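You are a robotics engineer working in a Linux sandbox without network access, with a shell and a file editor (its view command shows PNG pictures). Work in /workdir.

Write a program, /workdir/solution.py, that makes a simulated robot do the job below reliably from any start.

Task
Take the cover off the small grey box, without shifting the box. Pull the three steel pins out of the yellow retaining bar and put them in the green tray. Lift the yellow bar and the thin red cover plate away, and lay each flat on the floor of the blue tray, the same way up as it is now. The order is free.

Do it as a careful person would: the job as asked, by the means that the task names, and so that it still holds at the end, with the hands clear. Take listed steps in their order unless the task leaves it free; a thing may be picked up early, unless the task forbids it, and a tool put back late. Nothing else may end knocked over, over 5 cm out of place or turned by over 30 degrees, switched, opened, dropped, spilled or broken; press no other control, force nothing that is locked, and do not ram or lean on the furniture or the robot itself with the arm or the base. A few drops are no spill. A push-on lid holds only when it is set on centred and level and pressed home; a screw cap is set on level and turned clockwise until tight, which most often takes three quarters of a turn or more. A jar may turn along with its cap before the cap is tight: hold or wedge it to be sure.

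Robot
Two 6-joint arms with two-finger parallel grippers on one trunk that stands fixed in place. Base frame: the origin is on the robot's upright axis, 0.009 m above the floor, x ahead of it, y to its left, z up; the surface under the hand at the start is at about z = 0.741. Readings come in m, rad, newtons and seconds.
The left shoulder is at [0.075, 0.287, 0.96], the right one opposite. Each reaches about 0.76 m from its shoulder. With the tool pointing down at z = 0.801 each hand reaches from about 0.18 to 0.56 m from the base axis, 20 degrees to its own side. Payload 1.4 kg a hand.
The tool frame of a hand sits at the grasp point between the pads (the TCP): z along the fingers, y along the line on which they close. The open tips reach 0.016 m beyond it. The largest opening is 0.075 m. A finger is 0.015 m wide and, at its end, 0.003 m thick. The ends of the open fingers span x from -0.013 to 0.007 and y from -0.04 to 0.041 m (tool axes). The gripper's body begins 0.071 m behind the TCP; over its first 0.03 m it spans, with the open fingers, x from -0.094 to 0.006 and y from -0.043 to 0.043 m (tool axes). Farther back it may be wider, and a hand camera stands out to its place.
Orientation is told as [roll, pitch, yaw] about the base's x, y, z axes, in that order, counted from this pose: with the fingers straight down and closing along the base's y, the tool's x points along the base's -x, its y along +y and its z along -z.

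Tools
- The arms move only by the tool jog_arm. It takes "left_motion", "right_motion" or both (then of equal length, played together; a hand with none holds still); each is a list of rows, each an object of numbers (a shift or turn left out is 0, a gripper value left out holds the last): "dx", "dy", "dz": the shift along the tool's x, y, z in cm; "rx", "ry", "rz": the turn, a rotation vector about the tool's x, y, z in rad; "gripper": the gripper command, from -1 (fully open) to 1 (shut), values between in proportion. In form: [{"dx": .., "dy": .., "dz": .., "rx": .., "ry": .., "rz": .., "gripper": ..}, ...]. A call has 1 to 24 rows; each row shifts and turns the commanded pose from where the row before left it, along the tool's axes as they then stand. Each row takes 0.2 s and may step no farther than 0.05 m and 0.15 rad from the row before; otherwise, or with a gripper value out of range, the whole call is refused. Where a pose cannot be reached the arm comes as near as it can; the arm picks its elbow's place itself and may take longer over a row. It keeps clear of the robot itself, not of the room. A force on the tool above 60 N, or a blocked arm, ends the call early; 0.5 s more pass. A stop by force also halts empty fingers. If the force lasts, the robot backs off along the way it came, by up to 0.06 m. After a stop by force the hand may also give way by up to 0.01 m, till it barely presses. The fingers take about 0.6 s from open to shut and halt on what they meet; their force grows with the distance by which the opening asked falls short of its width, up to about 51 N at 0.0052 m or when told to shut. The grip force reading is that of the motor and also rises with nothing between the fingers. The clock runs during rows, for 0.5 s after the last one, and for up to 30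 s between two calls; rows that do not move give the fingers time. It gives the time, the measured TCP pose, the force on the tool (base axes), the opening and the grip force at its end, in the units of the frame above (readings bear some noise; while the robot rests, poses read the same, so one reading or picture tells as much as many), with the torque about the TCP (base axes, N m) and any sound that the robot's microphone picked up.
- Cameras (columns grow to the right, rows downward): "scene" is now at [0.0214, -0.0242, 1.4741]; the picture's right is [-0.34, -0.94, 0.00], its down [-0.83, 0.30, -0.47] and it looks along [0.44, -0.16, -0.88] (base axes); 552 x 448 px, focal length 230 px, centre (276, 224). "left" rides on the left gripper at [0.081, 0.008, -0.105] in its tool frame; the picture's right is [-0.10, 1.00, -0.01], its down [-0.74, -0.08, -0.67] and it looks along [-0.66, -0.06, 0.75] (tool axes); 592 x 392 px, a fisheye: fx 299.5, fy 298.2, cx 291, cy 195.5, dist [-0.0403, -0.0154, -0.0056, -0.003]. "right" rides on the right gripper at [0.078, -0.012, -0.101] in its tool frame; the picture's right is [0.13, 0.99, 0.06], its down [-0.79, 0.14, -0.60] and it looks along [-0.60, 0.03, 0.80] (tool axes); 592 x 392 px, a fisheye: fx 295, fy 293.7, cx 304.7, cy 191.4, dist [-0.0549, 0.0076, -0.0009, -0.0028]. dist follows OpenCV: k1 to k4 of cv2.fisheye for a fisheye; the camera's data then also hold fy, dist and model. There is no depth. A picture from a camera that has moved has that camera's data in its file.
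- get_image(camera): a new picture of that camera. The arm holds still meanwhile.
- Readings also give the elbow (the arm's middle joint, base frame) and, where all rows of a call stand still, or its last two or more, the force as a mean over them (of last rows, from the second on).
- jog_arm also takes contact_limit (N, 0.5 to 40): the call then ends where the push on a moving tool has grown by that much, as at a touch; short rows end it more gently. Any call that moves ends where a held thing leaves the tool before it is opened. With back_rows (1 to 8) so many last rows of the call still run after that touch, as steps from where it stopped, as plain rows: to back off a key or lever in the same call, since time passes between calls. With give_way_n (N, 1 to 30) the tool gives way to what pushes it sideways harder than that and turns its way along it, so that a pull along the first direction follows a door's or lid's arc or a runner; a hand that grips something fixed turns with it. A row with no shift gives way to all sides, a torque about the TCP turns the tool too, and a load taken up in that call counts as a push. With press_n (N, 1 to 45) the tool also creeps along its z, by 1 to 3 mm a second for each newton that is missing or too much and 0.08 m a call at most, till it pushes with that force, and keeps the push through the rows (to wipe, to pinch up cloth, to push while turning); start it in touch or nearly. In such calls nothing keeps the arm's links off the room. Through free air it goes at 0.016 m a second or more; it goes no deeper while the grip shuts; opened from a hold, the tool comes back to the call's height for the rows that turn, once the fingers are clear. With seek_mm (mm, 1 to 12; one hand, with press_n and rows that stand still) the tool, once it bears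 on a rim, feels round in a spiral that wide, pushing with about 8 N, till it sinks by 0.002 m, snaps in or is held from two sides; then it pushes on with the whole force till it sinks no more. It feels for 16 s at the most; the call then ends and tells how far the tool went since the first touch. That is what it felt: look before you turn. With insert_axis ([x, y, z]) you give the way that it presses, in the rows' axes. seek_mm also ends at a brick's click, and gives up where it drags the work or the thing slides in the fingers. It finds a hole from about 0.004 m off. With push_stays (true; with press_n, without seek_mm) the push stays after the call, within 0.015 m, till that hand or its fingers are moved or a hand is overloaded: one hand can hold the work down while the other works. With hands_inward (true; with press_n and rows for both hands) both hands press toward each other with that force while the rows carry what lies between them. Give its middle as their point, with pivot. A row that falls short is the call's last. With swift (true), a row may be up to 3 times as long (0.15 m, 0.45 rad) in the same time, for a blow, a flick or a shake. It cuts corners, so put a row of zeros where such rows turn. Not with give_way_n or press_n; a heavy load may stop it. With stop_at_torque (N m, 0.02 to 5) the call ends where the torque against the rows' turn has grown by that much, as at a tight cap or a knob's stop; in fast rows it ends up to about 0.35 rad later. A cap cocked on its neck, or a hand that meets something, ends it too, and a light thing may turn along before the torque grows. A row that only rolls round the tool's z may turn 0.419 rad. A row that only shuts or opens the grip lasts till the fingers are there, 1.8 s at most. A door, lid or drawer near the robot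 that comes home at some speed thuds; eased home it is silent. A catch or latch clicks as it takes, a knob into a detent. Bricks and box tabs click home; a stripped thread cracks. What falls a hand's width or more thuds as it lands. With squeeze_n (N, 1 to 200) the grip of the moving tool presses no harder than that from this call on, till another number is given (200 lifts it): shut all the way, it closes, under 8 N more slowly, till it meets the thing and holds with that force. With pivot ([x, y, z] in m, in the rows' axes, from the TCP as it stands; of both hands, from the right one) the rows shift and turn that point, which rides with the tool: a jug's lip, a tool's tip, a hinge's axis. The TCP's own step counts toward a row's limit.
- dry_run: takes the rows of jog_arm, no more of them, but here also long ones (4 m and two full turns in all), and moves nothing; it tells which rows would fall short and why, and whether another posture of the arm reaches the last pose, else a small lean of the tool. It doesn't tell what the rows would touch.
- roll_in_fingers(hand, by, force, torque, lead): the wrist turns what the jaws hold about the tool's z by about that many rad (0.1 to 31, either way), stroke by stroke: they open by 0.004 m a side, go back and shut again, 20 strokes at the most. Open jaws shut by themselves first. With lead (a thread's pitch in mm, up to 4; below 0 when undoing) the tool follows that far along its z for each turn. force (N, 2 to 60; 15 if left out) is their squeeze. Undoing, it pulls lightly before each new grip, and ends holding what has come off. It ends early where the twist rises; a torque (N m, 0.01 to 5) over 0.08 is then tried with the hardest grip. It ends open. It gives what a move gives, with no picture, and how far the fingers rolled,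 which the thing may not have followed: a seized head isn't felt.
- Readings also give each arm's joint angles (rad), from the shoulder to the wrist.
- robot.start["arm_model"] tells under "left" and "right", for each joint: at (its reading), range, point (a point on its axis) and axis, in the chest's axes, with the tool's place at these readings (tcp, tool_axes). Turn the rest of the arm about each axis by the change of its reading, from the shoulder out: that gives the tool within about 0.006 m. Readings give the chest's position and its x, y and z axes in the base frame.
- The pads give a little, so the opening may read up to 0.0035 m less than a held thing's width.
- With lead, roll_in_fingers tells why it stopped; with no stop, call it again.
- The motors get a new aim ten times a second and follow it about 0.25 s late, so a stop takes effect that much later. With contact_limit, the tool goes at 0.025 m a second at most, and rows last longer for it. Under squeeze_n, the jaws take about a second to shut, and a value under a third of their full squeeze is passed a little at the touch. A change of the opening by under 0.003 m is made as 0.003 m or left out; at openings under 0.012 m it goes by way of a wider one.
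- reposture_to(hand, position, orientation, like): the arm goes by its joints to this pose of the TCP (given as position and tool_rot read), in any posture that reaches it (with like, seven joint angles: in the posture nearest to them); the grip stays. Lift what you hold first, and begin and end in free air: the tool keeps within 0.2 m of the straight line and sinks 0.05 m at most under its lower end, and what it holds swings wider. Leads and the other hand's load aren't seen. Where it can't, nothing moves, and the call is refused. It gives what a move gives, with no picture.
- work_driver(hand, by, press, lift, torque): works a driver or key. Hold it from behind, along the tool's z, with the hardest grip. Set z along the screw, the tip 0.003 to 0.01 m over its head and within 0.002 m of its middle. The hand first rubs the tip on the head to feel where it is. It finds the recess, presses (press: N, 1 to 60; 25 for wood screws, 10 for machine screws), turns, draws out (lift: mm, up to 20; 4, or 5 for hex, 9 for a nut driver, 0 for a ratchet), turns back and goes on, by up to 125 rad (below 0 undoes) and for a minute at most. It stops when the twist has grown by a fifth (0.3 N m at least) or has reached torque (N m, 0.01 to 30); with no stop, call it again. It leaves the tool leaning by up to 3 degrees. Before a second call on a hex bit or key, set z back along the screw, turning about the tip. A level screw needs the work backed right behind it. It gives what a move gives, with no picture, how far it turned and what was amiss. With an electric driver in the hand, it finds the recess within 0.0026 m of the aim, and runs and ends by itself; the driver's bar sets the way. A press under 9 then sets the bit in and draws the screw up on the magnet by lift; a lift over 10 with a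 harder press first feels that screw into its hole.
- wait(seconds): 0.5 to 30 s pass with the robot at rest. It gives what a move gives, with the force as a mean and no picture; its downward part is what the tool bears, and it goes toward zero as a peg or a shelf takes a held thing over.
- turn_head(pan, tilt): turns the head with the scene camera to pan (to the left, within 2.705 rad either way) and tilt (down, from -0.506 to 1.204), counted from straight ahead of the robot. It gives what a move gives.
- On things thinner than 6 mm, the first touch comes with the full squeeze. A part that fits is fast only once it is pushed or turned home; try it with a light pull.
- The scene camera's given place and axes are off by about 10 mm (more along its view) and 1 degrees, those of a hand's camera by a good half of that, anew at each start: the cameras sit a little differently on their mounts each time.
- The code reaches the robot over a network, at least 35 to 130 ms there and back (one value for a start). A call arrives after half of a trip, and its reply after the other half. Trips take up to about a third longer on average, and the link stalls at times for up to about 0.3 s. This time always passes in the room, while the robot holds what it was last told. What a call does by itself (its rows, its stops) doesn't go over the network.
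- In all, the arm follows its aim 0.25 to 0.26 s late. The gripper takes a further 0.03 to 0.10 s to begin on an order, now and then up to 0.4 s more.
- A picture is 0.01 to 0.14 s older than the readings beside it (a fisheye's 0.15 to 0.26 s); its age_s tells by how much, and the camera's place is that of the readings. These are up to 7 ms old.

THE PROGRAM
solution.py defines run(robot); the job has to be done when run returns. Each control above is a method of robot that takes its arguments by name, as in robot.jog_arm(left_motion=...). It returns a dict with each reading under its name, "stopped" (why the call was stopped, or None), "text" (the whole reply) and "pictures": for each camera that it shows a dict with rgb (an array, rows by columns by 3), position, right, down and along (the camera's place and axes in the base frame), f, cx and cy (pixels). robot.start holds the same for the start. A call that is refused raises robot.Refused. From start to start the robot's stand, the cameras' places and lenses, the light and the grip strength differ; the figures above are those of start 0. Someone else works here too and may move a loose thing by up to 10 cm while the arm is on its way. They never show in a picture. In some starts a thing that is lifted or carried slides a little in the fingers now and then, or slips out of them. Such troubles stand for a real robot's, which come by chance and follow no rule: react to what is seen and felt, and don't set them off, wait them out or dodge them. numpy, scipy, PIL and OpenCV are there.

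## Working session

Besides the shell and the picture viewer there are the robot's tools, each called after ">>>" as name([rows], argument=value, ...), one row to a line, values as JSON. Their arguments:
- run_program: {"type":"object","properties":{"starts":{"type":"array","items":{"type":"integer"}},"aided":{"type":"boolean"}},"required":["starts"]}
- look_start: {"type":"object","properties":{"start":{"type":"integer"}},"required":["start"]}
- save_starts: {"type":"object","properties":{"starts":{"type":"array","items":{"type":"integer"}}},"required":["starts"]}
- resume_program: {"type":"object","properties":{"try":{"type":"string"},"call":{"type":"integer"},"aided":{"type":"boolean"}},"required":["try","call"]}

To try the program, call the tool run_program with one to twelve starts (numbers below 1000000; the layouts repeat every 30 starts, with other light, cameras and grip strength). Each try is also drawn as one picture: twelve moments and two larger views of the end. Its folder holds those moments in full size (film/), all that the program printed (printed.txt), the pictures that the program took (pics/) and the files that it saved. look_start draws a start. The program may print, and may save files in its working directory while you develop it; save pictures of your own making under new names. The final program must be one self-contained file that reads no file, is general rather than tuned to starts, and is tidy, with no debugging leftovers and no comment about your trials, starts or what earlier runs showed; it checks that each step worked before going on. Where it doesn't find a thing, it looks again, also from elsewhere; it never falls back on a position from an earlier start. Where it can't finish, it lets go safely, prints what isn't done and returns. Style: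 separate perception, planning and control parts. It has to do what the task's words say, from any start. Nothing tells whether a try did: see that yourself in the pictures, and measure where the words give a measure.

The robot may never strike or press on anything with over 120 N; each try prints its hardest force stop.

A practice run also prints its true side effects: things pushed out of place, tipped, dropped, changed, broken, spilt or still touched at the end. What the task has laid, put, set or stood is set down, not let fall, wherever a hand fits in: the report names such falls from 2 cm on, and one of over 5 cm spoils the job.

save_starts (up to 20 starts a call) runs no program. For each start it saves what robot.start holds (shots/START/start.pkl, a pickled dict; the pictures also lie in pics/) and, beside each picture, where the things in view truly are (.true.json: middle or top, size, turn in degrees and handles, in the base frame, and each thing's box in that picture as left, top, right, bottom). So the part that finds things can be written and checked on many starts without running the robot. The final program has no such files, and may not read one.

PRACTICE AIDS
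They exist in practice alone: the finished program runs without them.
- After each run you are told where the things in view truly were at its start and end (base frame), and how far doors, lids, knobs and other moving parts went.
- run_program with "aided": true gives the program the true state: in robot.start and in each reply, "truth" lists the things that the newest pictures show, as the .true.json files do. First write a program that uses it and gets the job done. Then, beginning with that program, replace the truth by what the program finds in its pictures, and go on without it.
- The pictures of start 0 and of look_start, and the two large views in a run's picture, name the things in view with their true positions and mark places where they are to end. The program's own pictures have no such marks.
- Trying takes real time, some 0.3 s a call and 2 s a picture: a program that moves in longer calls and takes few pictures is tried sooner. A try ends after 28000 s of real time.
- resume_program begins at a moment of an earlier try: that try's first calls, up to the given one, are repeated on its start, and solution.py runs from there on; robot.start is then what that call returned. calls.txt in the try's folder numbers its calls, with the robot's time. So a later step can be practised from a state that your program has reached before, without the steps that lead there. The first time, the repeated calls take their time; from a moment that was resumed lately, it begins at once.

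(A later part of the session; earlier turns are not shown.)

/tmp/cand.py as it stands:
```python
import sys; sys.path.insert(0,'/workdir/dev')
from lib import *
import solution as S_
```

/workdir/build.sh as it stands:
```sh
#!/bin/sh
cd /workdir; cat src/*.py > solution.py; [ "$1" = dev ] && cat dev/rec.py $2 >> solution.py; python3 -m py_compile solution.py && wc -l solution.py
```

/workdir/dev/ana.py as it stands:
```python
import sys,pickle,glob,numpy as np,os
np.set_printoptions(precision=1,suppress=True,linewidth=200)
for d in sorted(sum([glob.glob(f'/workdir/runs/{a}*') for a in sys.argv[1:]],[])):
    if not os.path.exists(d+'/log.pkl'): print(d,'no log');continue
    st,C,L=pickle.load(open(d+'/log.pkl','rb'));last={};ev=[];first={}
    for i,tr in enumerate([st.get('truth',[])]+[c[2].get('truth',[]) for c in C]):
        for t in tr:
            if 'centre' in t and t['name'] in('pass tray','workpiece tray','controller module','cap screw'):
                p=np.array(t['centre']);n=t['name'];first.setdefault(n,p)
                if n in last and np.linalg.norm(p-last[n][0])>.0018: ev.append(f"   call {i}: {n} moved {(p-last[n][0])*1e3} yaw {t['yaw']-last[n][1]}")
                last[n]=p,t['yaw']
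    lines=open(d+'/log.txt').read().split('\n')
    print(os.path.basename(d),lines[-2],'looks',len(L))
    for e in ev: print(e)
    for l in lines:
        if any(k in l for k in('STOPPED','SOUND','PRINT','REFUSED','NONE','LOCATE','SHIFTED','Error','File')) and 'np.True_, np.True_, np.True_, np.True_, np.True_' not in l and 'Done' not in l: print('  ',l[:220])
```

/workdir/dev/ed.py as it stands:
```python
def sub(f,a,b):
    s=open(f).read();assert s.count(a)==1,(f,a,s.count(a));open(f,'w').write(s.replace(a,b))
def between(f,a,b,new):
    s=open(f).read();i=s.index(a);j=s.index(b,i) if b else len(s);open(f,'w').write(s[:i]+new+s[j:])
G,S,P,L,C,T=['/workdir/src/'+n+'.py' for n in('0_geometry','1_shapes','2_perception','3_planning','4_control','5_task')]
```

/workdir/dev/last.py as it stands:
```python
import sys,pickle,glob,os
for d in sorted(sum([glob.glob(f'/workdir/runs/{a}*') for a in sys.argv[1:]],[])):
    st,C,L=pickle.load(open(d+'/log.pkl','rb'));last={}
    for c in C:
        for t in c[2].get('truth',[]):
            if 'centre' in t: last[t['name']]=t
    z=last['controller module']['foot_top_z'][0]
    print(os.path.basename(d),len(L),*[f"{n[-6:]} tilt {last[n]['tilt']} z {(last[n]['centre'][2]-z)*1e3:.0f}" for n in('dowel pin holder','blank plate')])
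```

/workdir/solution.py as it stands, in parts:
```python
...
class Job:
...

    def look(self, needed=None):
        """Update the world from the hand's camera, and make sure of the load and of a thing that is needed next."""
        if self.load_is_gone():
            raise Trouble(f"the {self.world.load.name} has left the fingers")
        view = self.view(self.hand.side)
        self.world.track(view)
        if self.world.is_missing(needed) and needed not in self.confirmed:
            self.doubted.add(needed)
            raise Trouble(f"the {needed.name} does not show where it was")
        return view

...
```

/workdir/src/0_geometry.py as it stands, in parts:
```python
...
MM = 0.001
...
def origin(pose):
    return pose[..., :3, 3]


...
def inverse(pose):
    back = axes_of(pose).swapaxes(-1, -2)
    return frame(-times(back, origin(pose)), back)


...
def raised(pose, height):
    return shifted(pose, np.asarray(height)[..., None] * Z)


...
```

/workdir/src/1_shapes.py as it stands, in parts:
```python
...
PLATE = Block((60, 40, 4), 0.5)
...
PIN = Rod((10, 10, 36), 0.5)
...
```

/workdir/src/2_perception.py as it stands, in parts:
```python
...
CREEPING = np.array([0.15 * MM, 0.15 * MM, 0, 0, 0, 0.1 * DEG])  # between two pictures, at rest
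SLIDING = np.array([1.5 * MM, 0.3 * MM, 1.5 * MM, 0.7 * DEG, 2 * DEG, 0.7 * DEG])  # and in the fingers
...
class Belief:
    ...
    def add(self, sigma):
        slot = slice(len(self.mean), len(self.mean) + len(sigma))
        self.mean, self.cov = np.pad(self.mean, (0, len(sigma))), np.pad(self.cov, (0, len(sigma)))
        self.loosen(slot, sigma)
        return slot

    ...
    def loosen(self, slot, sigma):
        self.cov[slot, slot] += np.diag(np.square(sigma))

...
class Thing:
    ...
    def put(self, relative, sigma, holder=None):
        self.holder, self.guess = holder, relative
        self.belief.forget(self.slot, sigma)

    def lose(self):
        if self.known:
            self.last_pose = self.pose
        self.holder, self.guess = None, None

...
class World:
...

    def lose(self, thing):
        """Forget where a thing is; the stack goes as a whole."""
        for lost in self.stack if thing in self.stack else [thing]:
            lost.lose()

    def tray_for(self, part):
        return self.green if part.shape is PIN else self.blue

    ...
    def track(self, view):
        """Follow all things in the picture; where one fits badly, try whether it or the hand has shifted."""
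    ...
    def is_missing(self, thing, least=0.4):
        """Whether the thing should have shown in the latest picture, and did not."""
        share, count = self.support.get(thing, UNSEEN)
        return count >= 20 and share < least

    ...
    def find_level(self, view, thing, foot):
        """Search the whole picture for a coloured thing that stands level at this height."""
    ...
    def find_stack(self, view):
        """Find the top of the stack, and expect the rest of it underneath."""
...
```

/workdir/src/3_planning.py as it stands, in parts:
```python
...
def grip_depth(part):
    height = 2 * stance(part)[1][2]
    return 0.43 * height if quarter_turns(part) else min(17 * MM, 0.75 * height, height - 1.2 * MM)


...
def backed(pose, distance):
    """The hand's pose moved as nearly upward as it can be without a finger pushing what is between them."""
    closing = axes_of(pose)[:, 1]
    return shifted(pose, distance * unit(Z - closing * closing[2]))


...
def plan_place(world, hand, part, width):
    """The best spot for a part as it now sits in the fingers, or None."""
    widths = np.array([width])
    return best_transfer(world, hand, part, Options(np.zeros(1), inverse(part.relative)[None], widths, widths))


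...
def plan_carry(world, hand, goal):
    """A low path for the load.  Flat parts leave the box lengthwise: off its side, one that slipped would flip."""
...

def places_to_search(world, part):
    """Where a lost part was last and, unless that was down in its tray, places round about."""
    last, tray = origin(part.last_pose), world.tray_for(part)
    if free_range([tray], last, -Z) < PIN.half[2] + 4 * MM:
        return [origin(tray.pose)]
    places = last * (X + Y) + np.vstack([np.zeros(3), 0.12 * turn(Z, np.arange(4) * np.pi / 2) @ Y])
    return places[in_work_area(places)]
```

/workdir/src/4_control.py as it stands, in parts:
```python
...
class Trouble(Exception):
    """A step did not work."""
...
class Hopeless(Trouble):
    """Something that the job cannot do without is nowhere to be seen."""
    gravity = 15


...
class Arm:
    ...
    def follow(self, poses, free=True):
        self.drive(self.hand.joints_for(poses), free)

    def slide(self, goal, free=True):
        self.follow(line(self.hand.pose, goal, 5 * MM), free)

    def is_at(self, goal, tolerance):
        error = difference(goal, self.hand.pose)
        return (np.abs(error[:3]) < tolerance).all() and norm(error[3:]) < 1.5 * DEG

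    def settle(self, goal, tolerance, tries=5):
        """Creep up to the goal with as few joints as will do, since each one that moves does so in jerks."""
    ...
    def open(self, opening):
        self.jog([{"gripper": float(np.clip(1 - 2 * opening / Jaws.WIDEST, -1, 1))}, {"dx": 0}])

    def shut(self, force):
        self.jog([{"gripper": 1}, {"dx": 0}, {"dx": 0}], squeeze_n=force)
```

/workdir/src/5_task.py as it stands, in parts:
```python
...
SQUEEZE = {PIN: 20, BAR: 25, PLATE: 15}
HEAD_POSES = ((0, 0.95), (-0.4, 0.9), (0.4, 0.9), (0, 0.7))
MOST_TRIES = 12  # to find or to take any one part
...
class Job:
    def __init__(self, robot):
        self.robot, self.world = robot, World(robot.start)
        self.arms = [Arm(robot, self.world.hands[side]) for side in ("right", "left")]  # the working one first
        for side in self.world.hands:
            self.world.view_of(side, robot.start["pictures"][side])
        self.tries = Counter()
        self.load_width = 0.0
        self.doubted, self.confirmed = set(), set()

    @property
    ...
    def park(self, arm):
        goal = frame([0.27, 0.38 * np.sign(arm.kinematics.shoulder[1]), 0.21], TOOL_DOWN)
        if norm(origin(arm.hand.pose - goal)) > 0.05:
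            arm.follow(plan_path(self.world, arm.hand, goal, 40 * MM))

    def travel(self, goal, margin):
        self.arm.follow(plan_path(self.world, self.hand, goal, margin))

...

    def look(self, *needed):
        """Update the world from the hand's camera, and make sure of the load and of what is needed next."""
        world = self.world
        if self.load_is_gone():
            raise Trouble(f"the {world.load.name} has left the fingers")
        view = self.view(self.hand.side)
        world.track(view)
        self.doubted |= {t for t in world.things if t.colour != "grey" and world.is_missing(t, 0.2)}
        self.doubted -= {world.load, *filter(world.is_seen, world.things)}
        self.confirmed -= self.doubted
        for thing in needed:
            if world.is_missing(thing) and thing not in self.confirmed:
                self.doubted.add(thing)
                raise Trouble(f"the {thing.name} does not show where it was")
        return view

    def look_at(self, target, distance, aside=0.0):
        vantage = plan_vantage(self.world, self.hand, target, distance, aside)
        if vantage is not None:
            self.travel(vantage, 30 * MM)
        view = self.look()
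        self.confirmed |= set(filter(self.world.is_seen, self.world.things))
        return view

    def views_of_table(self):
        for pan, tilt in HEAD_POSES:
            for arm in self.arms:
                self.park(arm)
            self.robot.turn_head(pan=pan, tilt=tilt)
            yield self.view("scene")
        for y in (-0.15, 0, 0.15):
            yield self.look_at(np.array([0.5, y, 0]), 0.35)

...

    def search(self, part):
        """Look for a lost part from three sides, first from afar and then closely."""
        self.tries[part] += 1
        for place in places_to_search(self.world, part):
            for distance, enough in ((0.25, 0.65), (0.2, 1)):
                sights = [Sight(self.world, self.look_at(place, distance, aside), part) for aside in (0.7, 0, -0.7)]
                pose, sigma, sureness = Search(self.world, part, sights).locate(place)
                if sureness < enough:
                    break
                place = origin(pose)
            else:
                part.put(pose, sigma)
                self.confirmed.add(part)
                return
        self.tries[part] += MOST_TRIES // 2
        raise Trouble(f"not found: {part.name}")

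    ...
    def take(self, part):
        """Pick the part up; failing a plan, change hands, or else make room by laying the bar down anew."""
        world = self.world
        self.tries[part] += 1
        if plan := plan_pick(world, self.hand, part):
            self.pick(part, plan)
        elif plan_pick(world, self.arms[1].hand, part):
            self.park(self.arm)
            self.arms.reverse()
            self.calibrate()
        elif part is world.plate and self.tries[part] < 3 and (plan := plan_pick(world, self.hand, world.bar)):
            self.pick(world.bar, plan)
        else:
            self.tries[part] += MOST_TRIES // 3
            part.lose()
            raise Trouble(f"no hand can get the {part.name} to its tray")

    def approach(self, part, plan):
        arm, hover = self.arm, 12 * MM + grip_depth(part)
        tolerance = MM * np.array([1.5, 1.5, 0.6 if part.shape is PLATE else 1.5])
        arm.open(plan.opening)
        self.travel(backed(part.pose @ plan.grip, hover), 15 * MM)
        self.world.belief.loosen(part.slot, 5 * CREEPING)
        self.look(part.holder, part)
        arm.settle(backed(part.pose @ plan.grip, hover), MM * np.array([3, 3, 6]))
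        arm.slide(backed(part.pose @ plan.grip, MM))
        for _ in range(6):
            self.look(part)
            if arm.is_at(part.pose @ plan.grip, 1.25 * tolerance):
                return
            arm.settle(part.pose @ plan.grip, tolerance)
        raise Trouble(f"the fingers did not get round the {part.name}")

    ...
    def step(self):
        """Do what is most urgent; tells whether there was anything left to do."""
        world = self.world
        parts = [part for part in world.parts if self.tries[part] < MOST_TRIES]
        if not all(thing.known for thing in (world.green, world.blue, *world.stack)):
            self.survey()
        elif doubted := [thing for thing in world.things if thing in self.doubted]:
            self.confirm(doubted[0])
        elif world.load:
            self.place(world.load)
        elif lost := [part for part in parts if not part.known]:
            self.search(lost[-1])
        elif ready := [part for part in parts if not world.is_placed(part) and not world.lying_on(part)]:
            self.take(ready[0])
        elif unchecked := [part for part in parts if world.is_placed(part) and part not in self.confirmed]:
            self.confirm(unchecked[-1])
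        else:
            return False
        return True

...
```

```bash
cd /workdir && python3 - <<'E'
import sys; sys.path.insert(0,'dev')
from ed import *
between(P,'    def lose(self, thing):','    def tray_for','''    def unstack(self, part):
        self.stack = [thing for thing in self.stack if thing is not part]

''')
between(T,'    def views_of_table','    def search','''    def view_of_table(self, attempt):
        """A view from afar: with the head turned this way and that, then with the hand's camera."""
        if attempt % 6 >= len(HEAD_POSES):
            return self.look_at(np.array([0.5, 0.1 * (-1) ** attempt, 0]), 0.35)
        for arm in self.arms:
            self.park(arm)
        pan, tilt = HEAD_POSES[attempt % 6]
        self.robot.turn_head(pan=pan, tilt=tilt)
        return self.view("scene")

    def survey(self, sought):
        """Look for trays or the stack, each time from elsewhere; what is found has yet to be confirmed."""
        world = self.world
        if self.surveys >= MOST_TRIES:
            raise Hopeless("not found: " + ", ".join(thing.name for thing in sought))
        self.surveys += 1
        view = self.view_of_table(self.surveys - 1)
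        for thing in sought:
            if thing in world.stack:
                world.find_stack(view)
            else:
                world.find_level(view, thing, 0)
        world.track(view)
        self.doubted |= set(sought)

    def calibrate(self):
        """Close looks from several sides tell how the hand and its camera truly stand."""
        top, tray = self.world.stack[0], self.world.blue
        for thing, distance, aside in ((top, 0.27, 0), (tray, 0.25, -0.3), (top, 0.2, -0.6)):
            self.look_at(origin(thing.pose), distance, aside)
        self.calibrated.add(self.hand)

    def confirm(self, thing):
        """Look at a thing from up to three sides.  If it never shows it is lost, perhaps along with the box."""
        world = self.world
        self.confirmed -= {thing, world.box}
        for aside in (0, 0.7, -0.7):
            self.look_at(origin(thing.pose), 0.22, aside)
            if thing in self.confirmed:
                return
        if world.box in self.confirmed:
            world.unstack(thing)
        for lost in world.stack if thing in world.stack else [thing]:
            lost.lose()

''')
sub(T,'''        self.tries = Counter()
        self.load_width = 0.0
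        self.doubted, self.confirmed = set(), set()
''','''        self.calibrated, self.doubted, self.confirmed = set(), set(), set()
        self.tries, self.surveys = Counter(), 0
        self.aim_higher = Counter()  # for each part, after grips that came out too deep or too shallow
        self.load_width = 0.0
''')
sub(T,'''            self.arms.reverse()
            self.calibrate()
''','''            self.arms.reverse()
''')
sub(T,'''            self.tries[part] += MOST_TRIES // 3
            part.lose()
''','''            self.tries[part] += MOST_TRIES // 3
            world.unstack(part)
            part.lose()
''')
sub(T,'''                self.confirmed.add(part)
''','''                self.confirmed.add(part)
                self.doubted.discard(part)
''')
between(T,'    def approach','    def place','''    def approach(self, part, grip):
        arm, hover, landmark = self.arm, 12 * MM + grip_depth(part), part.holder or part
        tolerance = MM * np.array([1.5, 1.5, 0.6 if part.shape is PLATE else 1.5])
        self.travel(backed(part.pose @ grip, hover), 15 * MM)
        self.world.belief.loosen(part.slot, 5 * CREEPING)
        self.look(landmark)
        arm.settle(backed(part.pose @ grip, hover), MM * np.array([3, 3, 6]))
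        arm.slide(backed(part.pose @ grip, MM))
        for _ in range(6):
            self.look(landmark)
            if arm.is_at(part.pose @ grip, 1.25 * tolerance):
                return
            arm.settle(part.pose @ grip, tolerance)
        raise Trouble(f"the fingers did not get round the {part.name}")

    def pick(self, part, plan):
        arm, hand, world = self.arm, self.hand, self.world
        grip = inverse(part.pose) @ raised(part.pose @ plan.grip, np.clip(self.aim_higher[part], -MM, MM))
        arm.open(plan.opening)
        self.approach(part, grip)
        self.confirmed.clear()
        world.unstack(part)
        arm.shut(SQUEEZE[part.shape])
        world.belief.loosen(part.slot, 5 * CREEPING)
        self.look()
        self.doubted.add(part)
        too_deep = hand.opening > plan.width + 1.5 * MM
        too_high = origin(hand.pose - part.pose @ grip)[2] > 0.5 * grip_depth(part)
        if too_deep or too_high or hand.opening < plan.width - 4 * MM:
            self.aim_higher[part] += 0.4 * MM if too_deep else -0.4 * MM
            raise Trouble(f"the fingers have no good hold on the {part.name}")
        held = inverse(hand.pose) @ part.pose
        arm.slide(raised(hand.pose, 22 * MM if part.shape is PIN else 10 * MM))
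        part.put(held, SLIDING / 2, hand)
        self.load_width = plan.width
        self.look()

''')
sub(T,'def look(self, *needed):','def look(self, needed=None):')
sub(T,'''        for thing in needed:
            if world.is_missing(thing) and thing not in self.confirmed:
                self.doubted.add(thing)
                raise Trouble(f"the {thing.name} does not show where it was")
''','''        if world.is_missing(needed) and needed not in self.confirmed:
            self.doubted.add(needed)
            raise Trouble(f"the {needed.name} does not show where it was")
''')
sub(T,'''        if not all(thing.known for thing in (world.green, world.blue, *world.stack)):
            self.survey()
''','''        if sought := [thing for thing in (world.green, world.blue, world.stack[0]) if not thing.known]:
            self.survey(sought)
        elif self.hand not in self.calibrated:
            self.calibrate()
''')
sub(C,'gravity = 15','gravity = np.inf')
E
./build.sh dev; cat dev/cand.py | head -0; OMP_NUM_THREADS=1 python3 t_plan.py 0 15 23 | cut -c1-330
```

```text
1760 solution.py
layout 0 [ 574.7 -119.     7. ] 51.0
   pin 1 cost 0.69 w 10/30 lean 0 head 141/141 grip [-0.  -1.9 17. ] spot [-24.   0.] yaw 0 q3 1.49/1.42 cpu 0.2
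   pin 2 cost 1.42 w 10/30 lean 25 head 36/36 grip [-2.8  0.8 18.5] spot [32. -8.] yaw 0 q3 1.10/1.49 cpu 0.2
   pin 3 cost 1.45 w 10/30 lean 0 head 141/141 grip [-0.  -1.9 17. ] spot [ 8. 24.] yaw 0 q3 1.08/1.16 cpu 0.2
   yellow bar cost 3.76 w 25/45 lean 20 head 51/6 grip [-2.5  0.  13.4] spot [-6.  0.] yaw -45 q3 1.38/0.98 cpu 1.1
      slack 0.16 37 0.0 0,0,75 -33,0,75 -66,0,75 -100,0,75 -133,0,71 -133,-11,26 -133,-45,26 -133,-79,26 -106,-96,26 -78,-114,26 -51,-131,26 -24,-148,26 -5,-160,26
   red plate cost 3.47 w 40/60 lean 25 head 51/51 grip [-2.   0.  16.7] spot [36. 36.] yaw 0 q3 1.52/0.94 cpu 0.1
      slack 0.15 31 0.0 0,0,72 -35,0,72 -71,0,72 -95,-3,58 -95,-20,32 -95,-51,32 -74,-71,32 -44,-86,32 -14,-100,32 15,-114,32 36,-124,25
layout 15 [668.9 -45.    7. ] 85.0
   pin 1 cost 0.83 w 10/30 lean 0 head 130/130 grip [-1.3 -1.3 17. ] spot [-24.   0.] yaw 0 q3 0.97/1.64 cpu 0.2
   pin 2 cost 1.61 w 10/30 lean 25 head 40/40 grip [-2.1  2.1 18.5] spot [32.  0.] yaw 0 q3 0.86/1.78 cpu 0.1
   pin 3 cost 1.74 w 10/30 lean 20 head 25/25 grip [-1.3  2.2 18.4] spot [-48.  24.] yaw 0 q3 1.00/2.05 cpu 0.2
   yellow bar cost 6.78 w 25/45 lean 45 head 85/40 grip [-5.4  0.  12.3] spot [-6.  0.] yaw -45 q3 1.38/0.74 cpu 0.9
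      slack 0.1 37 0.0 0,0,75 -33,0,75 -66,0,75 -100,0,75 -133,0,71 -133,-11,26 -133,-44,26 -133,-78,26 -105,-96,26 -78,-113,26 -51,-131,26 -24,-148,26 -5,-160,25
   red plate cost 7.59 w 40/60 lean 45 head 85/40 grip [-6.4  0.  15.5] spot [30. 30.] yaw -45 q3 1.39/0.90 cpu 0.1
      slack 0.13 31 0.0 0,0,71 -35,0,71 -71,0,71 -95,-10,65 -94,-41,65 -85,-68,65 -56,-83,65 -27,-99,65 1,-115,65 29,-130,65 29,-130,25
layout 23 [675.9 -33.    7. ] 85.0
   pin 1 cost 1.02 w 10/30 lean 15 head 25/25 grip [-1.1  1.9 18.3] spot [-24.   0.] yaw 0 q3 0.97/1.69 cpu 0.2
   pin 2 cost 1.71 w 10/30 lean 30 head 40/40 grip [-2.3  2.3 18.4] spot [32.  0.] yaw 0 q3 0.97/1.83 cpu 0.1
   pin 3 cost 1.86 w 10/30 lean 25 head 25/25 grip [-1.5  2.5 18.5] spot [-48.  24.] yaw 0 q3 1.09/2.09 cpu 0.2
   yellow bar cost 7.34 w 25/45 lean 45 head 85/40 grip [-17.    0.   12.3] spot [-6.  0.] yaw -45 q3 1.34/0.75 cpu 0.9
      slack 0.11 37 0.0 0,0,75 -33,0,75 -66,0,75 -100,0,75 -133,0,71 -133,-10,25 -133,-42,25 -133,-74,25 -105,-92,25 -77,-111,25 -50,-130,25 -23,-148,25 -6,-160,25
   red plate cost 8.14 w 40/60 lean 45 head 85/40 grip [-6.4  0.  15.5] spot [30. 30.] yaw -45 q3 1.32/0.76 cpu 0.1
      slack 0.09 31 0.0 0,0,71 -35,0,71 -71,0,71 -95,-10,64 -95,-41,64 -85,-68,64 -56,-83,64 -27,-99,64 1,-115,64 29,-130,64 29,-130,25
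```

```bash
cd /workdir && cat > dev/drop1.py <<'E'

_place = Job.place
_DROP = dict(which=('yellow bar', 'red plate'), lo=0.08, hi=0.9)
def _dropping(self, part):
    if not hasattr(self, 'rng'):
        self.rng = np.random.default_rng(int(abs(self.robot.start['pictures']['right']['f']) * 1e4 + abs(self.robot.start['left_position'][1]) * 1e7)); self.dropped = set()
    if part.name in _DROP['which'] and part not in self.dropped:
        self.dropped.add(part)
        w = self.world; tray = w.tray_for(part)
        plan = plan_place(w, self.hand, part, self.load_width)
        path = plan_carry(w, self.hand, raised(tray.pose @ plan.spot @ plan.tilt @ inverse(part.relative), 2 * tray.shape.half[2] + 8 * MM))
        f = self.rng.uniform(_DROP['lo'], _DROP['hi'])
        self.arm.follow(path[:int(f * len(path)) + 1])
        print('DROP', part.name, round(f, 2), (origin(inverse(w.box.pose) @ part.pose) * 1e3 + [0, 0, 30]).round())
        self.arm.open(self.load_width + 8 * MM)
        part.lose()
        raise Trouble('injected')
    _place(self, part)
Job.place = _dropping
E
./build.sh dev dev/drop1.py
```

```text
1779 solution.py
```

>>> run_program(starts=[29,30,33,35,37,38,39,41], aided=true)

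```text
start 29: the program ran to its end; ended at 444 s after 278 calls; force stops 0; side effects: blank red tipped; picture: runs/017_start29/film.png
truly, at the start (base frame, m): dowel pin middle [0.557, 0.031, 0.834], turned -135.0 degrees; pass tray top [0.425, 0.084, 0.752], turned -45.0 degrees; dowel pin middle [0.517, -0.008, 0.834], turned -135.0 degrees; dowel pin middle [0.477, -0.048, 0.834], turned -135.0 degrees; dowel pin holder middle [0.517, -0.008, 0.82], turned -135.0 degrees; workpiece tray top [0.629, -0.122, 0.752], turned -135.0 degrees; blank plate middle [0.517, -0.008, 0.81], turned -135.0 degrees; controller module middle [0.517, -0.008, 0.778], turned -45.0 degrees; pass tray middle [0.425, 0.084, 0.761], turned -45.0 degrees; workpiece tray middle [0.629, -0.122, 0.755], turned -135.0 degrees; cap screw middle [0.58, 0.148, 0.755], turned -119.0 degrees
truly, at the end (base frame, m): dowel pin middle [0.441, 0.102, 0.77], turned -136.0 degrees; pass tray top [0.425, 0.084, 0.752], turned -45.0 degrees; dowel pin middle [0.408, 0.035, 0.77], turned -136.0 degrees; dowel pin middle [0.397, 0.069, 0.77], turned -135.0 degrees; dowel pin holder middle [0.625, -0.126, 0.76], turned 180.0 degrees; workpiece tray top [0.629, -0.122, 0.752], turned -135.0 degrees; blank plate middle [0.629, -0.073, 0.754], turned 45.0 degrees; controller module middle [0.517, -0.008, 0.778], turned -45.0 degrees; pass tray middle [0.425, 0.084, 0.761], turned -45.0 degrees; cap screw middle [0.58, 0.148, 0.755], turned -119.0 degrees
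DROP yellow bar 0.72 [ -79. -115.   34.]
Trouble: injected
DROP red plate 0.15 [-49.   1.  72.]
Trouble: injected
Done: the pins are in the green tray, and the bar and the plate lie flat in the blue tray.

start 30: the program ran to its end; ended at 477 s after 285 calls; force stops 0; side effects: none; picture: runs/017_start30/film.png
truly, at the start (base frame, m): dowel pin middle [0.485, 0.026, 0.827], turned -129.0 degrees; pass tray top [0.348, 0.063, 0.745], turned -39.0 degrees; dowel pin middle [0.45, -0.018, 0.827], turned -129.0 degrees; dowel pin middle [0.415, -0.061, 0.827], turned -129.0 degrees; dowel pin holder middle [0.45, -0.018, 0.813], turned -129.0 degrees; workpiece tray top [0.575, -0.117, 0.745], turned -129.0 degrees; blank plate middle [0.45, -0.018, 0.803], turned -129.0 degrees; controller module middle [0.45, -0.018, 0.771], turned -39.0 degrees; workpiece tray middle [0.575, -0.117, 0.748], turned -129.0 degrees; pass tray middle [0.348, 0.063, 0.753], turned -39.0 degrees
truly, at the end (base frame, m): dowel pin middle [0.376, 0.083, 0.763], turned -128.0 degrees; pass tray top [0.348, 0.063, 0.745], turned -39.0 degrees; dowel pin middle [0.341, 0.092, 0.763], turned -129.0 degrees; dowel pin middle [0.335, 0.047, 0.763], turned -128.0 degrees; dowel pin holder middle [0.577, -0.116, 0.753], turned -169.0 degrees; workpiece tray top [0.575, -0.117, 0.745], turned -129.0 degrees; blank plate middle [0.58, -0.168, 0.747], turned -144.0 degrees; controller module middle [0.45, -0.018, 0.771], turned -39.0 degrees; pass tray middle [0.348, 0.063, 0.753], turned -39.0 degrees; cap screw middle [0.586, 0.215, 0.748], turned -123.0 degrees
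DROP yellow bar 0.7 [ -88. -109.   33.]
Trouble: injected
DROP red plate 0.42 [-95. -30.  34.]
Trouble: injected
Done: the pins are in the green tray, and the bar and the plate lie flat in the blue tray.

start 33: the program ran to its end; ended at 605 s after 352 calls; force stops 0; side effects: none; picture: runs/017_start33/film.png
truly, at the start (base frame, m): dowel pin middle [0.532, -0.037, 0.83], turned -139.0 degrees; pass tray top [0.405, 0.025, 0.748], turned -49.0 degrees; dowel pin middle [0.49, -0.074, 0.83], turned -139.0 degrees; dowel pin middle [0.447, -0.11, 0.83], turned -139.0 degrees; dowel pin holder middle [0.49, -0.074, 0.816], turned -139.0 degrees; workpiece tray top [0.594, -0.195, 0.748], turned -139.0 degrees; blank plate middle [0.49, -0.074, 0.806], turned -139.0 degrees; controller module middle [0.49, -0.074, 0.774], turned -49.0 degrees; pass tray middle [0.405, 0.025, 0.757], turned -49.0 degrees; workpiece tray middle [0.594, -0.195, 0.751], turned -139.0 degrees; cap screw middle [0.593, 0.157, 0.752], turned -111.0 degrees
truly, at the end (base frame, m): dowel pin middle [0.433, 0.039, 0.766], turned -140.0 degrees; pass tray top [0.405, 0.025, 0.748], turned -49.0 degrees; dowel pin middle [0.393, 0.049, 0.766], turned -139.0 degrees; dowel pin middle [0.384, 0.008, 0.766], turned -139.0 degrees; dowel pin holder middle [0.592, -0.2, 0.756], turned 178.0 degrees; workpiece tray top [0.594, -0.195, 0.748], turned -139.0 degrees; blank plate middle [0.567, -0.152, 0.75], turned -140.0 degrees; controller module middle [0.49, -0.074, 0.774], turned -49.0 degrees; workpiece tray middle [0.594, -0.195, 0.751], turned -139.0 degrees; pass tray middle [0.405, 0.025, 0.757], turned -49.0 degrees; cap screw middle [0.593, 0.157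, 0.752], turned -111.0 degrees
DROP yellow bar 0.75 [ -81. -112.   33.]
Trouble: injected
DROP red plate 0.86 [   7. -108.   35.]
Trouble: injected
Trouble: the fingers have no good hold on the red plate
Trouble: the fingers have no good hold on the red plate
Done: the pins are in the green tray, and the bar and the plate lie flat in the blue tray.

start 35: the program ran to its end; ended at 463 s after 289 calls; force stops 0; side effects: none; picture: runs/017_start35/film.png
truly, at the start (base frame, m): pass tray top [0.388, 0.102, 0.749], turned -42.0 degrees; dowel pin middle [0.485, 0.016, 0.831], turned -132.0 degrees; dowel pin middle [0.448, -0.026, 0.831], turned -132.0 degrees; dowel pin holder middle [0.485, 0.016, 0.817], turned -132.0 degrees; workpiece tray top [0.604, -0.09, 0.749], turned -132.0 degrees; blank plate middle [0.485, 0.016, 0.807], turned -132.0 degrees; controller module middle [0.485, 0.016, 0.775], turned -42.0 degrees; pass tray middle [0.388, 0.102, 0.757], turned -42.0 degrees; cap screw middle [0.562, 0.263, 0.752], turned -163.0 degrees; workpiece tray middle [0.604, -0.09, 0.752], turned -132.0 degrees
truly, at the end (base frame, m): dowel pin middle [0.403, 0.119, 0.767], turned -132.0 degrees; pass tray top [0.388, 0.102, 0.749], turned -42.0 degrees; dowel pin middle [0.373, 0.053, 0.767], turned -132.0 degrees; dowel pin middle [0.359, 0.082, 0.767], turned -130.0 degrees; dowel pin holder middle [0.642, -0.123, 0.757], turned -131.0 degrees; workpiece tray top [0.604, -0.09, 0.749], turned -132.0 degrees; blank plate middle [0.583, -0.089, 0.751], turned -132.0 degrees; controller module middle [0.485, 0.016, 0.775], turned -42.0 degrees; pass tray middle [0.388, 0.102, 0.757], turned -42.0 degrees; cap screw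 middle [0.562, 0.263, 0.752], turned -163.0 degrees
DROP yellow bar 0.13 [-55.   4.  84.]
Trouble: injected
DROP red plate 0.46 [-97. -25.  29.]
Trouble: injected
Done: the pins are in the green tray, and the bar and the plate lie flat in the blue tray.

start 37: the program ran to its end; ended at 504 s after 324 calls; force stops 0; side effects: none; picture: runs/017_start37/film.png
truly, at the start (base frame, m): dowel pin middle [0.541, 0.029, 0.834], turned -134.0 degrees; pass tray top [0.409, 0.079, 0.752], turned -44.0 degrees; dowel pin middle [0.502, -0.011, 0.834], turned -134.0 degrees; dowel pin middle [0.463, -0.051, 0.834], turned -134.0 degrees; dowel pin holder middle [0.502, -0.011, 0.82], turned -134.0 degrees; workpiece tray top [0.617, -0.123, 0.752], turned -134.0 degrees; blank plate middle [0.502, -0.011, 0.81], turned -134.0 degrees; controller module middle [0.502, -0.011, 0.778], turned -44.0 degrees; pass tray middle [0.409, 0.079, 0.76], turned -44.0 degrees; workpiece tray middle [0.617, -0.123, 0.755], turned -134.0 degrees
truly, at the end (base frame, m): dowel pin middle [0.427, 0.095, 0.77], turned -134.0 degrees; pass tray top [0.409, 0.079, 0.752], turned -44.0 degrees; dowel pin middle [0.392, 0.097, 0.77], turned -104.0 degrees; dowel pin middle [0.39, 0.063, 0.77], turned -133.0 degrees; dowel pin holder middle [0.613, -0.13, 0.76], turned -179.0 degrees; workpiece tray top [0.617, -0.123, 0.752], turned -134.0 degrees; blank plate middle [0.616, -0.081, 0.754], turned -164.0 degrees; controller module middle [0.502, -0.011, 0.778], turned -44.0 degrees; pass tray middle [0.409, 0.079, 0.76], turned -44.0 degrees
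DROP yellow bar 0.36 [-134.   -7.   49.]
Trouble: injected
Trouble: the fingers have no good hold on the red plate
DROP red plate 0.86 [   1. -118.   35.]
Trouble: injected
Done: the pins are in the green tray, and the bar and the plate lie flat in the blue tray.

start 38: the program ran to its end; ended at 464 s after 283 calls; force stops 0; side effects: blank red tipped; picture: runs/017_start38/film.png
truly, at the start (base frame, m): dowel pin middle [0.518, -0.041, 0.831], turned -140.0 degrees; pass tray top [0.392, 0.024, 0.749], turned -50.0 degrees; dowel pin middle [0.474, -0.076, 0.831], turned -140.0 degrees; dowel pin holder middle [0.474, -0.076, 0.817], turned -140.0 degrees; workpiece tray top [0.576, -0.2, 0.749], turned -140.0 degrees; blank plate middle [0.474, -0.076, 0.807], turned -140.0 degrees; controller module middle [0.474, -0.076, 0.775], turned -50.0 degrees; pass tray middle [0.392, 0.024, 0.757], turned -50.0 degrees; workpiece tray middle [0.576, -0.2, 0.752], turned -140.0 degrees
truly, at the end (base frame, m): dowel pin middle [0.42, 0.039, 0.767], turned -140.0 degrees; pass tray top [0.392, 0.024, 0.749], turned -50.0 degrees; dowel pin middle [0.373, -0.024, 0.767], turned -170.0 degrees; dowel pin middle [0.375, 0.01, 0.767], turned -140.0 degrees; dowel pin holder middle [0.58, -0.186, 0.757], turned -178.0 degrees; workpiece tray top [0.576, -0.2, 0.749], turned -140.0 degrees; blank plate middle [0.573, -0.242, 0.751], turned 24.0 degrees; controller module middle [0.474, -0.076, 0.775], turned -50.0 degrees; workpiece tray middle [0.576, -0.2, 0.752], turned -140.0 degrees; pass tray middle [0.392, 0.024, 0.757], turned -50.0 degrees
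DROP yellow bar 0.5 [-137.  -44.   33.]
Trouble: injected
DROP red plate 0.21 [-63.   0.  75.]
Trouble: injected
Done: the pins are in the green tray, and the bar and the plate lie flat in the blue tray.

start 39: the program ran to its end; ended at 564 s after 342 calls; force stops 0; side effects: none; picture: runs/017_start39/film.png
truly, at the start (base frame, m): dowel pin middle [0.533, -0.013, 0.842], turned -140.0 degrees; pass tray top [0.406, 0.051, 0.76], turned -50.0 degrees; dowel pin middle [0.49, -0.049, 0.842], turned -140.0 degrees; dowel pin middle [0.447, -0.085, 0.842], turned -140.0 degrees; dowel pin holder middle [0.49, -0.049, 0.828], turned -140.0 degrees; workpiece tray top [0.593, -0.171, 0.76], turned -140.0 degrees; blank plate middle [0.49, -0.049, 0.818], turned -140.0 degrees; controller module middle [0.49, -0.049, 0.786], turned -50.0 degrees; pass tray middle [0.406, 0.051, 0.768], turned -50.0 degrees; cap screw middle [0.549, 0.147, 0.763], turned -89.0 degrees; workpiece tray middle [0.593, -0.171, 0.763], turned -140.0 degrees
truly, at the end (base frame, m): dowel pin middle [0.433, 0.073, 0.778], turned -140.0 degrees; pass tray top [0.406, 0.051, 0.76], turned -50.0 degrees; dowel pin middle [0.424, 0.033, 0.778], turned -141.0 degrees; dowel pin middle [0.388, 0.036, 0.778], turned -140.0 degrees; dowel pin holder middle [0.595, -0.169, 0.768], turned 180.0 degrees; workpiece tray top [0.593, -0.171, 0.76], turned -140.0 degrees; blank plate middle [0.586, -0.222, 0.762], turned -155.0 degrees; controller module middle [0.49, -0.048, 0.786], turned -50.0 degrees; pass tray middle [0.406, 0.051, 0.768], turned -50.0 degrees; cap screw middle [0.549, 0.147, 0.763], turned -89.0 degrees; workpiece tray middle [0.593, -0.171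, 0.763], turned -140.0 degrees
DROP yellow bar 0.68 [ -98. -102.   32.]
Trouble: injected
DROP red plate 0.15 [-47.   1.  75.]
Trouble: injected
Trouble: the fingers have no good hold on the red plate
Trouble: stopped in row 20 (right hand): the held thing left the tool; the commanded pose is now the measured one
Done: the pins are in the green tray, and the bar and the plate lie flat in the blue tray.

start 41: the program ran to its end; ended at 452 s after 280 calls; force stops 0; side effects: none; picture: runs/017_start41/film.png
truly, at the start (base frame, m): dowel pin middle [0.505, 0.05, 0.832], turned -130.0 degrees; pass tray top [0.369, 0.091, 0.75], turned -40.0 degrees; dowel pin middle [0.469, 0.007, 0.832], turned -130.0 degrees; dowel pin middle [0.433, -0.036, 0.832], turned -130.0 degrees; dowel pin holder middle [0.469, 0.007, 0.818], turned -130.0 degrees; workpiece tray top [0.592, -0.096, 0.75], turned -130.0 degrees; blank plate middle [0.469, 0.007, 0.808], turned -130.0 degrees; controller module middle [0.469, 0.007, 0.776], turned -40.0 degrees; pass tray middle [0.369, 0.091, 0.758], turned -40.0 degrees; cap screw middle [0.575, 0.185, 0.753], turned -154.0 degrees; workpiece tray middle [0.592, -0.096, 0.753], turned -130.0 degrees
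truly, at the end (base frame, m): dowel pin middle [0.396, 0.112, 0.768], turned -131.0 degrees; pass tray top [0.369, 0.091, 0.75], turned -40.0 degrees; dowel pin middle [0.362, 0.109, 0.768], turned -130.0 degrees; dowel pin middle [0.355, 0.075, 0.768], turned -130.0 degrees; dowel pin holder middle [0.589, -0.099, 0.758], turned -175.0 degrees; workpiece tray top [0.591, -0.095, 0.75], turned -130.0 degrees; blank plate middle [0.586, -0.046, 0.752], turned -129.0 degrees; controller module middle [0.469, 0.007, 0.776], turned -40.0 degrees; pass tray middle [0.369, 0.091, 0.758], turned -40.0 degrees; cap screw middle [0.575, 0.185, 0.753], turned -154.0 degrees
DROP yellow bar 0.66 [-110.  -94.   34.]
Trouble: injected
DROP red plate 0.88 [  16. -122.   37.]
Trouble: injected
Done: the pins are in the green tray, and the bar and the plate lie flat in the blue tray.
```

```bash
cd /workdir && python3 dev/ana.py 017 | grep -v -e injected -e DROP; python3 dev/last.py 017
```

```text
017_start29 [278 t444] cpu 32.779891671 looks 72
   [140 t223] LOCATE yellow bar [ 558.  -242.    18.8] yaw -156 tilt 13 sure 1.6 cpu 1.5 [([0.562, -0.246, 0.764], -156.0, 7)]
   [150 t242] LOCATE yellow bar [ 562.2 -245.1   15.6] yaw -157 tilt 6 sure 3.4 cpu 1.6 [([0.562, -0.246, 0.764], -156.0, 7)]
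   [224 t354] LOCATE red plate [ 481.4 -102.6    0.4] yaw 109 tilt 7 sure 3.2 cpu 2.0 [([0.48, -0.104, 0.75], 108.0, 180)]
   [234 t374] LOCATE red plate [ 480.4 -102.7    2. ] yaw -72 tilt 0 sure 2.9 cpu 1.8 [([0.48, -0.104, 0.75], 108.0, 180)]
017_start30 [285 t477] cpu 32.903134162 looks 75
   [147 t243] LOCATE yellow bar [ 506.4 -231.1   33.7] yaw 35 tilt 7 sure 1.5 cpu 1.6 [([0.512, -0.244, 0.756], -144.0, 6)]
   [156 t262] LOCATE yellow bar [ 514.7 -245.8   16.5] yaw 35 tilt 10 sure 3.5 cpu 1.6 [([0.512, -0.244, 0.756], -144.0, 6)]
   [227 t377] LOCATE red plate [ 416.8 -112.8    2. ] yaw -130 tilt 0 sure 3.2 cpu 1.9 [([0.412, -0.112, 0.743], -129.0, 0)]
   [236 t397] LOCATE red plate [ 416.8 -112.9    2. ] yaw 50 tilt 0 sure 3.5 cpu 1.8 [([0.412, -0.112, 0.743], -129.0, 0)]
017_start33 [352 t605] cpu 45.203139338 looks 83
   [11 t21] SHIFTED hand 152 279
   [11 t21] SHIFTED ['green tray'] 152 218
   [11 t21] SHIFTED ['yellow bar'] 152 279
   [162 t269] LOCATE yellow bar [ 507.5 -213.7   22.2] yaw 28 tilt 0 sure 3.6 cpu 1.6 [([0.502, -0.208, 0.767], -152.0, 1)]
   [171 t289] LOCATE yellow bar [ 507.3 -213.7   22.2] yaw 28 tilt 0 sure 3.7 cpu 1.6 [([0.502, -0.208, 0.767], -152.0, 1)]
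   [241 t402] LOCATE red plate [ 570.5 -154.2   17.8] yaw 40 tilt 5 sure 3.8 cpu 1.8 [([0.563, -0.148, 0.763], -140.0, 5)]
   [252 t423] LOCATE red plate [ 570.3 -154.6   17.9] yaw 40 tilt 5 sure 3.9 cpu 1.8 [([0.563, -0.148, 0.763], -140.0, 5)]
   [272 t457] SHIFTED ['red plate'] 456 537
   [272 t457] SHIFTED ['yellow bar'] 456 545
   [272 t457] PRINT Trouble: the fingers have no good hold on the red plate
   [282 t475] SHIFTED ['red plate'] 539 578
   [285 t480] SHIFTED ['red plate'] 641 705
   [288 t487] SHIFTED ['red plate'] 451 487
   [297 t503] LOCATE red plate [ 571.8 -160.     9.4] yaw -139 tilt 15 sure 2.6 cpu 2.0 [([0.568, -0.151, 0.75], -140.0, 0)]
   [307 t523] LOCATE red plate [ 572.2 -159.7    8.9] yaw 41 tilt 16 sure 2.7 cpu 2.0 [([0.568, -0.151, 0.75], -140.0, 0)]
   [334 t568] PRINT Trouble: the fingers have no good hold on the red plate
017_start35 [289 t463] cpu 37.314855888 looks 78
   [97 t150] SHIFTED ['yellow bar'] 452 485
   [143 t219] LOCATE yellow bar [398.9 -99.8  12.5] yaw 63 tilt 90 sure 2.5 cpu 1.7 [([0.397, -0.098, 0.757], -118.0, 90)]
   [153 t239] LOCATE yellow bar [ 398.4 -101.1   12.5] yaw -117 tilt 90 sure 2.8 cpu 1.5 [([0.397, -0.098, 0.757], -118.0, 90)]
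   [190 t300] LOCATE yellow bar [ 645.  -123.8   12.4] yaw -131 tilt 0 sure 3.6 cpu 1.6 [([0.642, -0.123, 0.757], -131.0, 0)]
   [200 t318] LOCATE yellow bar [ 644.4 -124.6   12.4] yaw 49 tilt 0 sure 3.8 cpu 1.3 [([0.642, -0.123, 0.757], -131.0, 0)]
   [236 t376] LOCATE red plate [440.1 -75.9   2. ] yaw -139 tilt 0 sure 3.2 cpu 1.8 [([0.438, -0.073, 0.747], -139.0, 0)]
   [246 t396] LOCATE red plate [440.  -76.2   2. ] yaw 41 tilt 0 sure 3.5 cpu 1.8 [([0.438, -0.073, 0.747], -139.0, 0)]
017_start37 [324 t504] cpu 32.619373074 looks 81
   [164 t252] LOCATE yellow bar [ 408.6 -110.8    8. ] yaw 48 tilt 0 sure 2.9 cpu 1.6 [([0.415, -0.111, 0.756], -132.0, 0)]
   [173 t271] LOCATE yellow bar [ 408.4 -111.     8. ] yaw -132 tilt 0 sure 3.0 cpu 1.5 [([0.415, -0.111, 0.756], -132.0, 0)]
   [224 t348] PRINT Trouble: the fingers have no good hold on the red plate
   [268 t416] LOCATE red plate [584.8 -87.   10.6] yaw -177 tilt 10 sure 3.4 cpu 1.8 [([0.589, -0.088, 0.759], -177.0, 9)]
   [277 t434] LOCATE red plate [584.4 -86.8  11.3] yaw 3 tilt 9 sure 3.7 cpu 1.8 [([0.589, -0.088, 0.759], -177.0, 9)]
017_start38 [283 t464] cpu 37.21023199 looks 78
   [145 t231] LOCATE yellow bar [ 399.1 -190.8   12.5] yaw -138 tilt 90 sure 2.7 cpu 1.6 [([0.395, -0.191, 0.757], -139.0, 90)]
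   [154 t250] LOCATE yellow bar [ 399.  -191.    12.5] yaw 42 tilt 90 sure 2.9 cpu 1.6 [([0.395, -0.191, 0.757], -139.0, 90)]
   [190 t310] LOCATE yellow bar [ 584.4 -184.8   12.4] yaw 2 tilt 0 sure 4.1 cpu 1.5 [([0.58, -0.186, 0.757], -178.0, 0)]
   [199 t327] LOCATE yellow bar [ 584.9 -184.9   12.4] yaw -178 tilt 0 sure 4.2 cpu 1.6 [([0.58, -0.186, 0.757], -178.0, 0)]
   [227 t372] LOCATE red plate [ 409.2 -130.4    2. ] yaw -125 tilt 0 sure 3.3 cpu 1.9 [([0.406, -0.13, 0.747], 55.0, 180)]
   [236 t391] LOCATE red plate [ 409.2 -130.4    2. ] yaw 55 tilt 0 sure 3.4 cpu 1.8 [([0.406, -0.13, 0.747], 55.0, 180)]
017_start39 [342 t564] cpu 41.322471776 looks 87
   [156 t252] LOCATE yellow bar [ 486.9 -262.1   32. ] yaw 22 tilt 8 sure 1.6 cpu 1.6 [([0.497, -0.278, 0.771], -159.0, 6)]
   [167 t273] LOCATE yellow bar [ 492.6 -273.6   15.8] yaw 22 tilt 5 sure 3.3 cpu 1.6 [([0.497, -0.278, 0.771], -159.0, 6)]
   [233 t377] LOCATE red plate [446.5 -73.6  62.3] yaw -140 tilt 0 sure 3.1 cpu 1.8 [([0.452, -0.079, 0.818], -140.0, 0)]
   [242 t396] LOCATE red plate [446.5 -73.7  62.3] yaw 40 tilt 0 sure 3.1 cpu 1.8 [([0.452, -0.079, 0.818], -140.0, 0)]
   [251 t412] PRINT Trouble: the fingers have no good hold on the red plate
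   [273 t447] STOPPED stopped in row 20 (right hand): the held thing left the tool; the commanded pose is now the measured one
   [274 t448] PRINT Trouble: stopped in row 20 (right hand): the held thing left the tool; the commanded pose is now the measured one
   [289 t474] LOCATE red plate [ 460.8 -186.6    2. ] yaw -139 tilt 0 sure 2.9 cpu 1.8 [([0.466, -0.191, 0.758], -139.0, 0)]
   [299 t495] LOCATE red plate [ 460.4 -187.1    2. ] yaw 40 tilt 0 sure 2.8 cpu 2.0 [([0.466, -0.191, 0.758], -139.0, 0)]
017_start41 [280 t452] cpu 32.808816245 looks 73
   [74 t118] SHIFTED ['yellow bar'] 477 510
   [139 t226] LOCATE yellow bar [ 468.8 -140.    17.4] yaw 37 tilt 8 sure 3.2 cpu 1.5 [([0.464, -0.138, 0.763], -143.0, 8)]
   [151 t249] LOCATE yellow bar [ 468.7 -140.2   17.5] yaw 37 tilt 7 sure 3.2 cpu 1.6 [([0.464, -0.138, 0.763], -143.0, 8)]
   [224 t365] LOCATE red plate [573.3 -59.3  11.7] yaw -152 tilt 12 sure 3.2 cpu 1.8 [([0.569, -0.058, 0.757], -152.0, 9)]
   [234 t384] LOCATE red plate [573.2 -59.3  11.5] yaw 28 tilt 12 sure 3.4 cpu 1.9 [([0.569, -0.058, 0.757], -152.0, 9)]
017_start29 72 holder tilt 0 z 12  plate tilt 180 z 6
017_start30 75 holder tilt 0 z 12  plate tilt 0 z 6
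017_start33 83 holder tilt 0 z 12  plate tilt 0 z 6
017_start35 78 holder tilt 0 z 12  plate tilt 0 z 6
017_start37 81 holder tilt 0 z 12  plate tilt 0 z 6
017_start38 78 holder tilt 0 z 12  plate tilt 180 z 6
017_start39 87 holder tilt 0 z 12  plate tilt 0 z 6
017_start41 73 holder tilt 0 z 12  plate tilt 0 z 6
```

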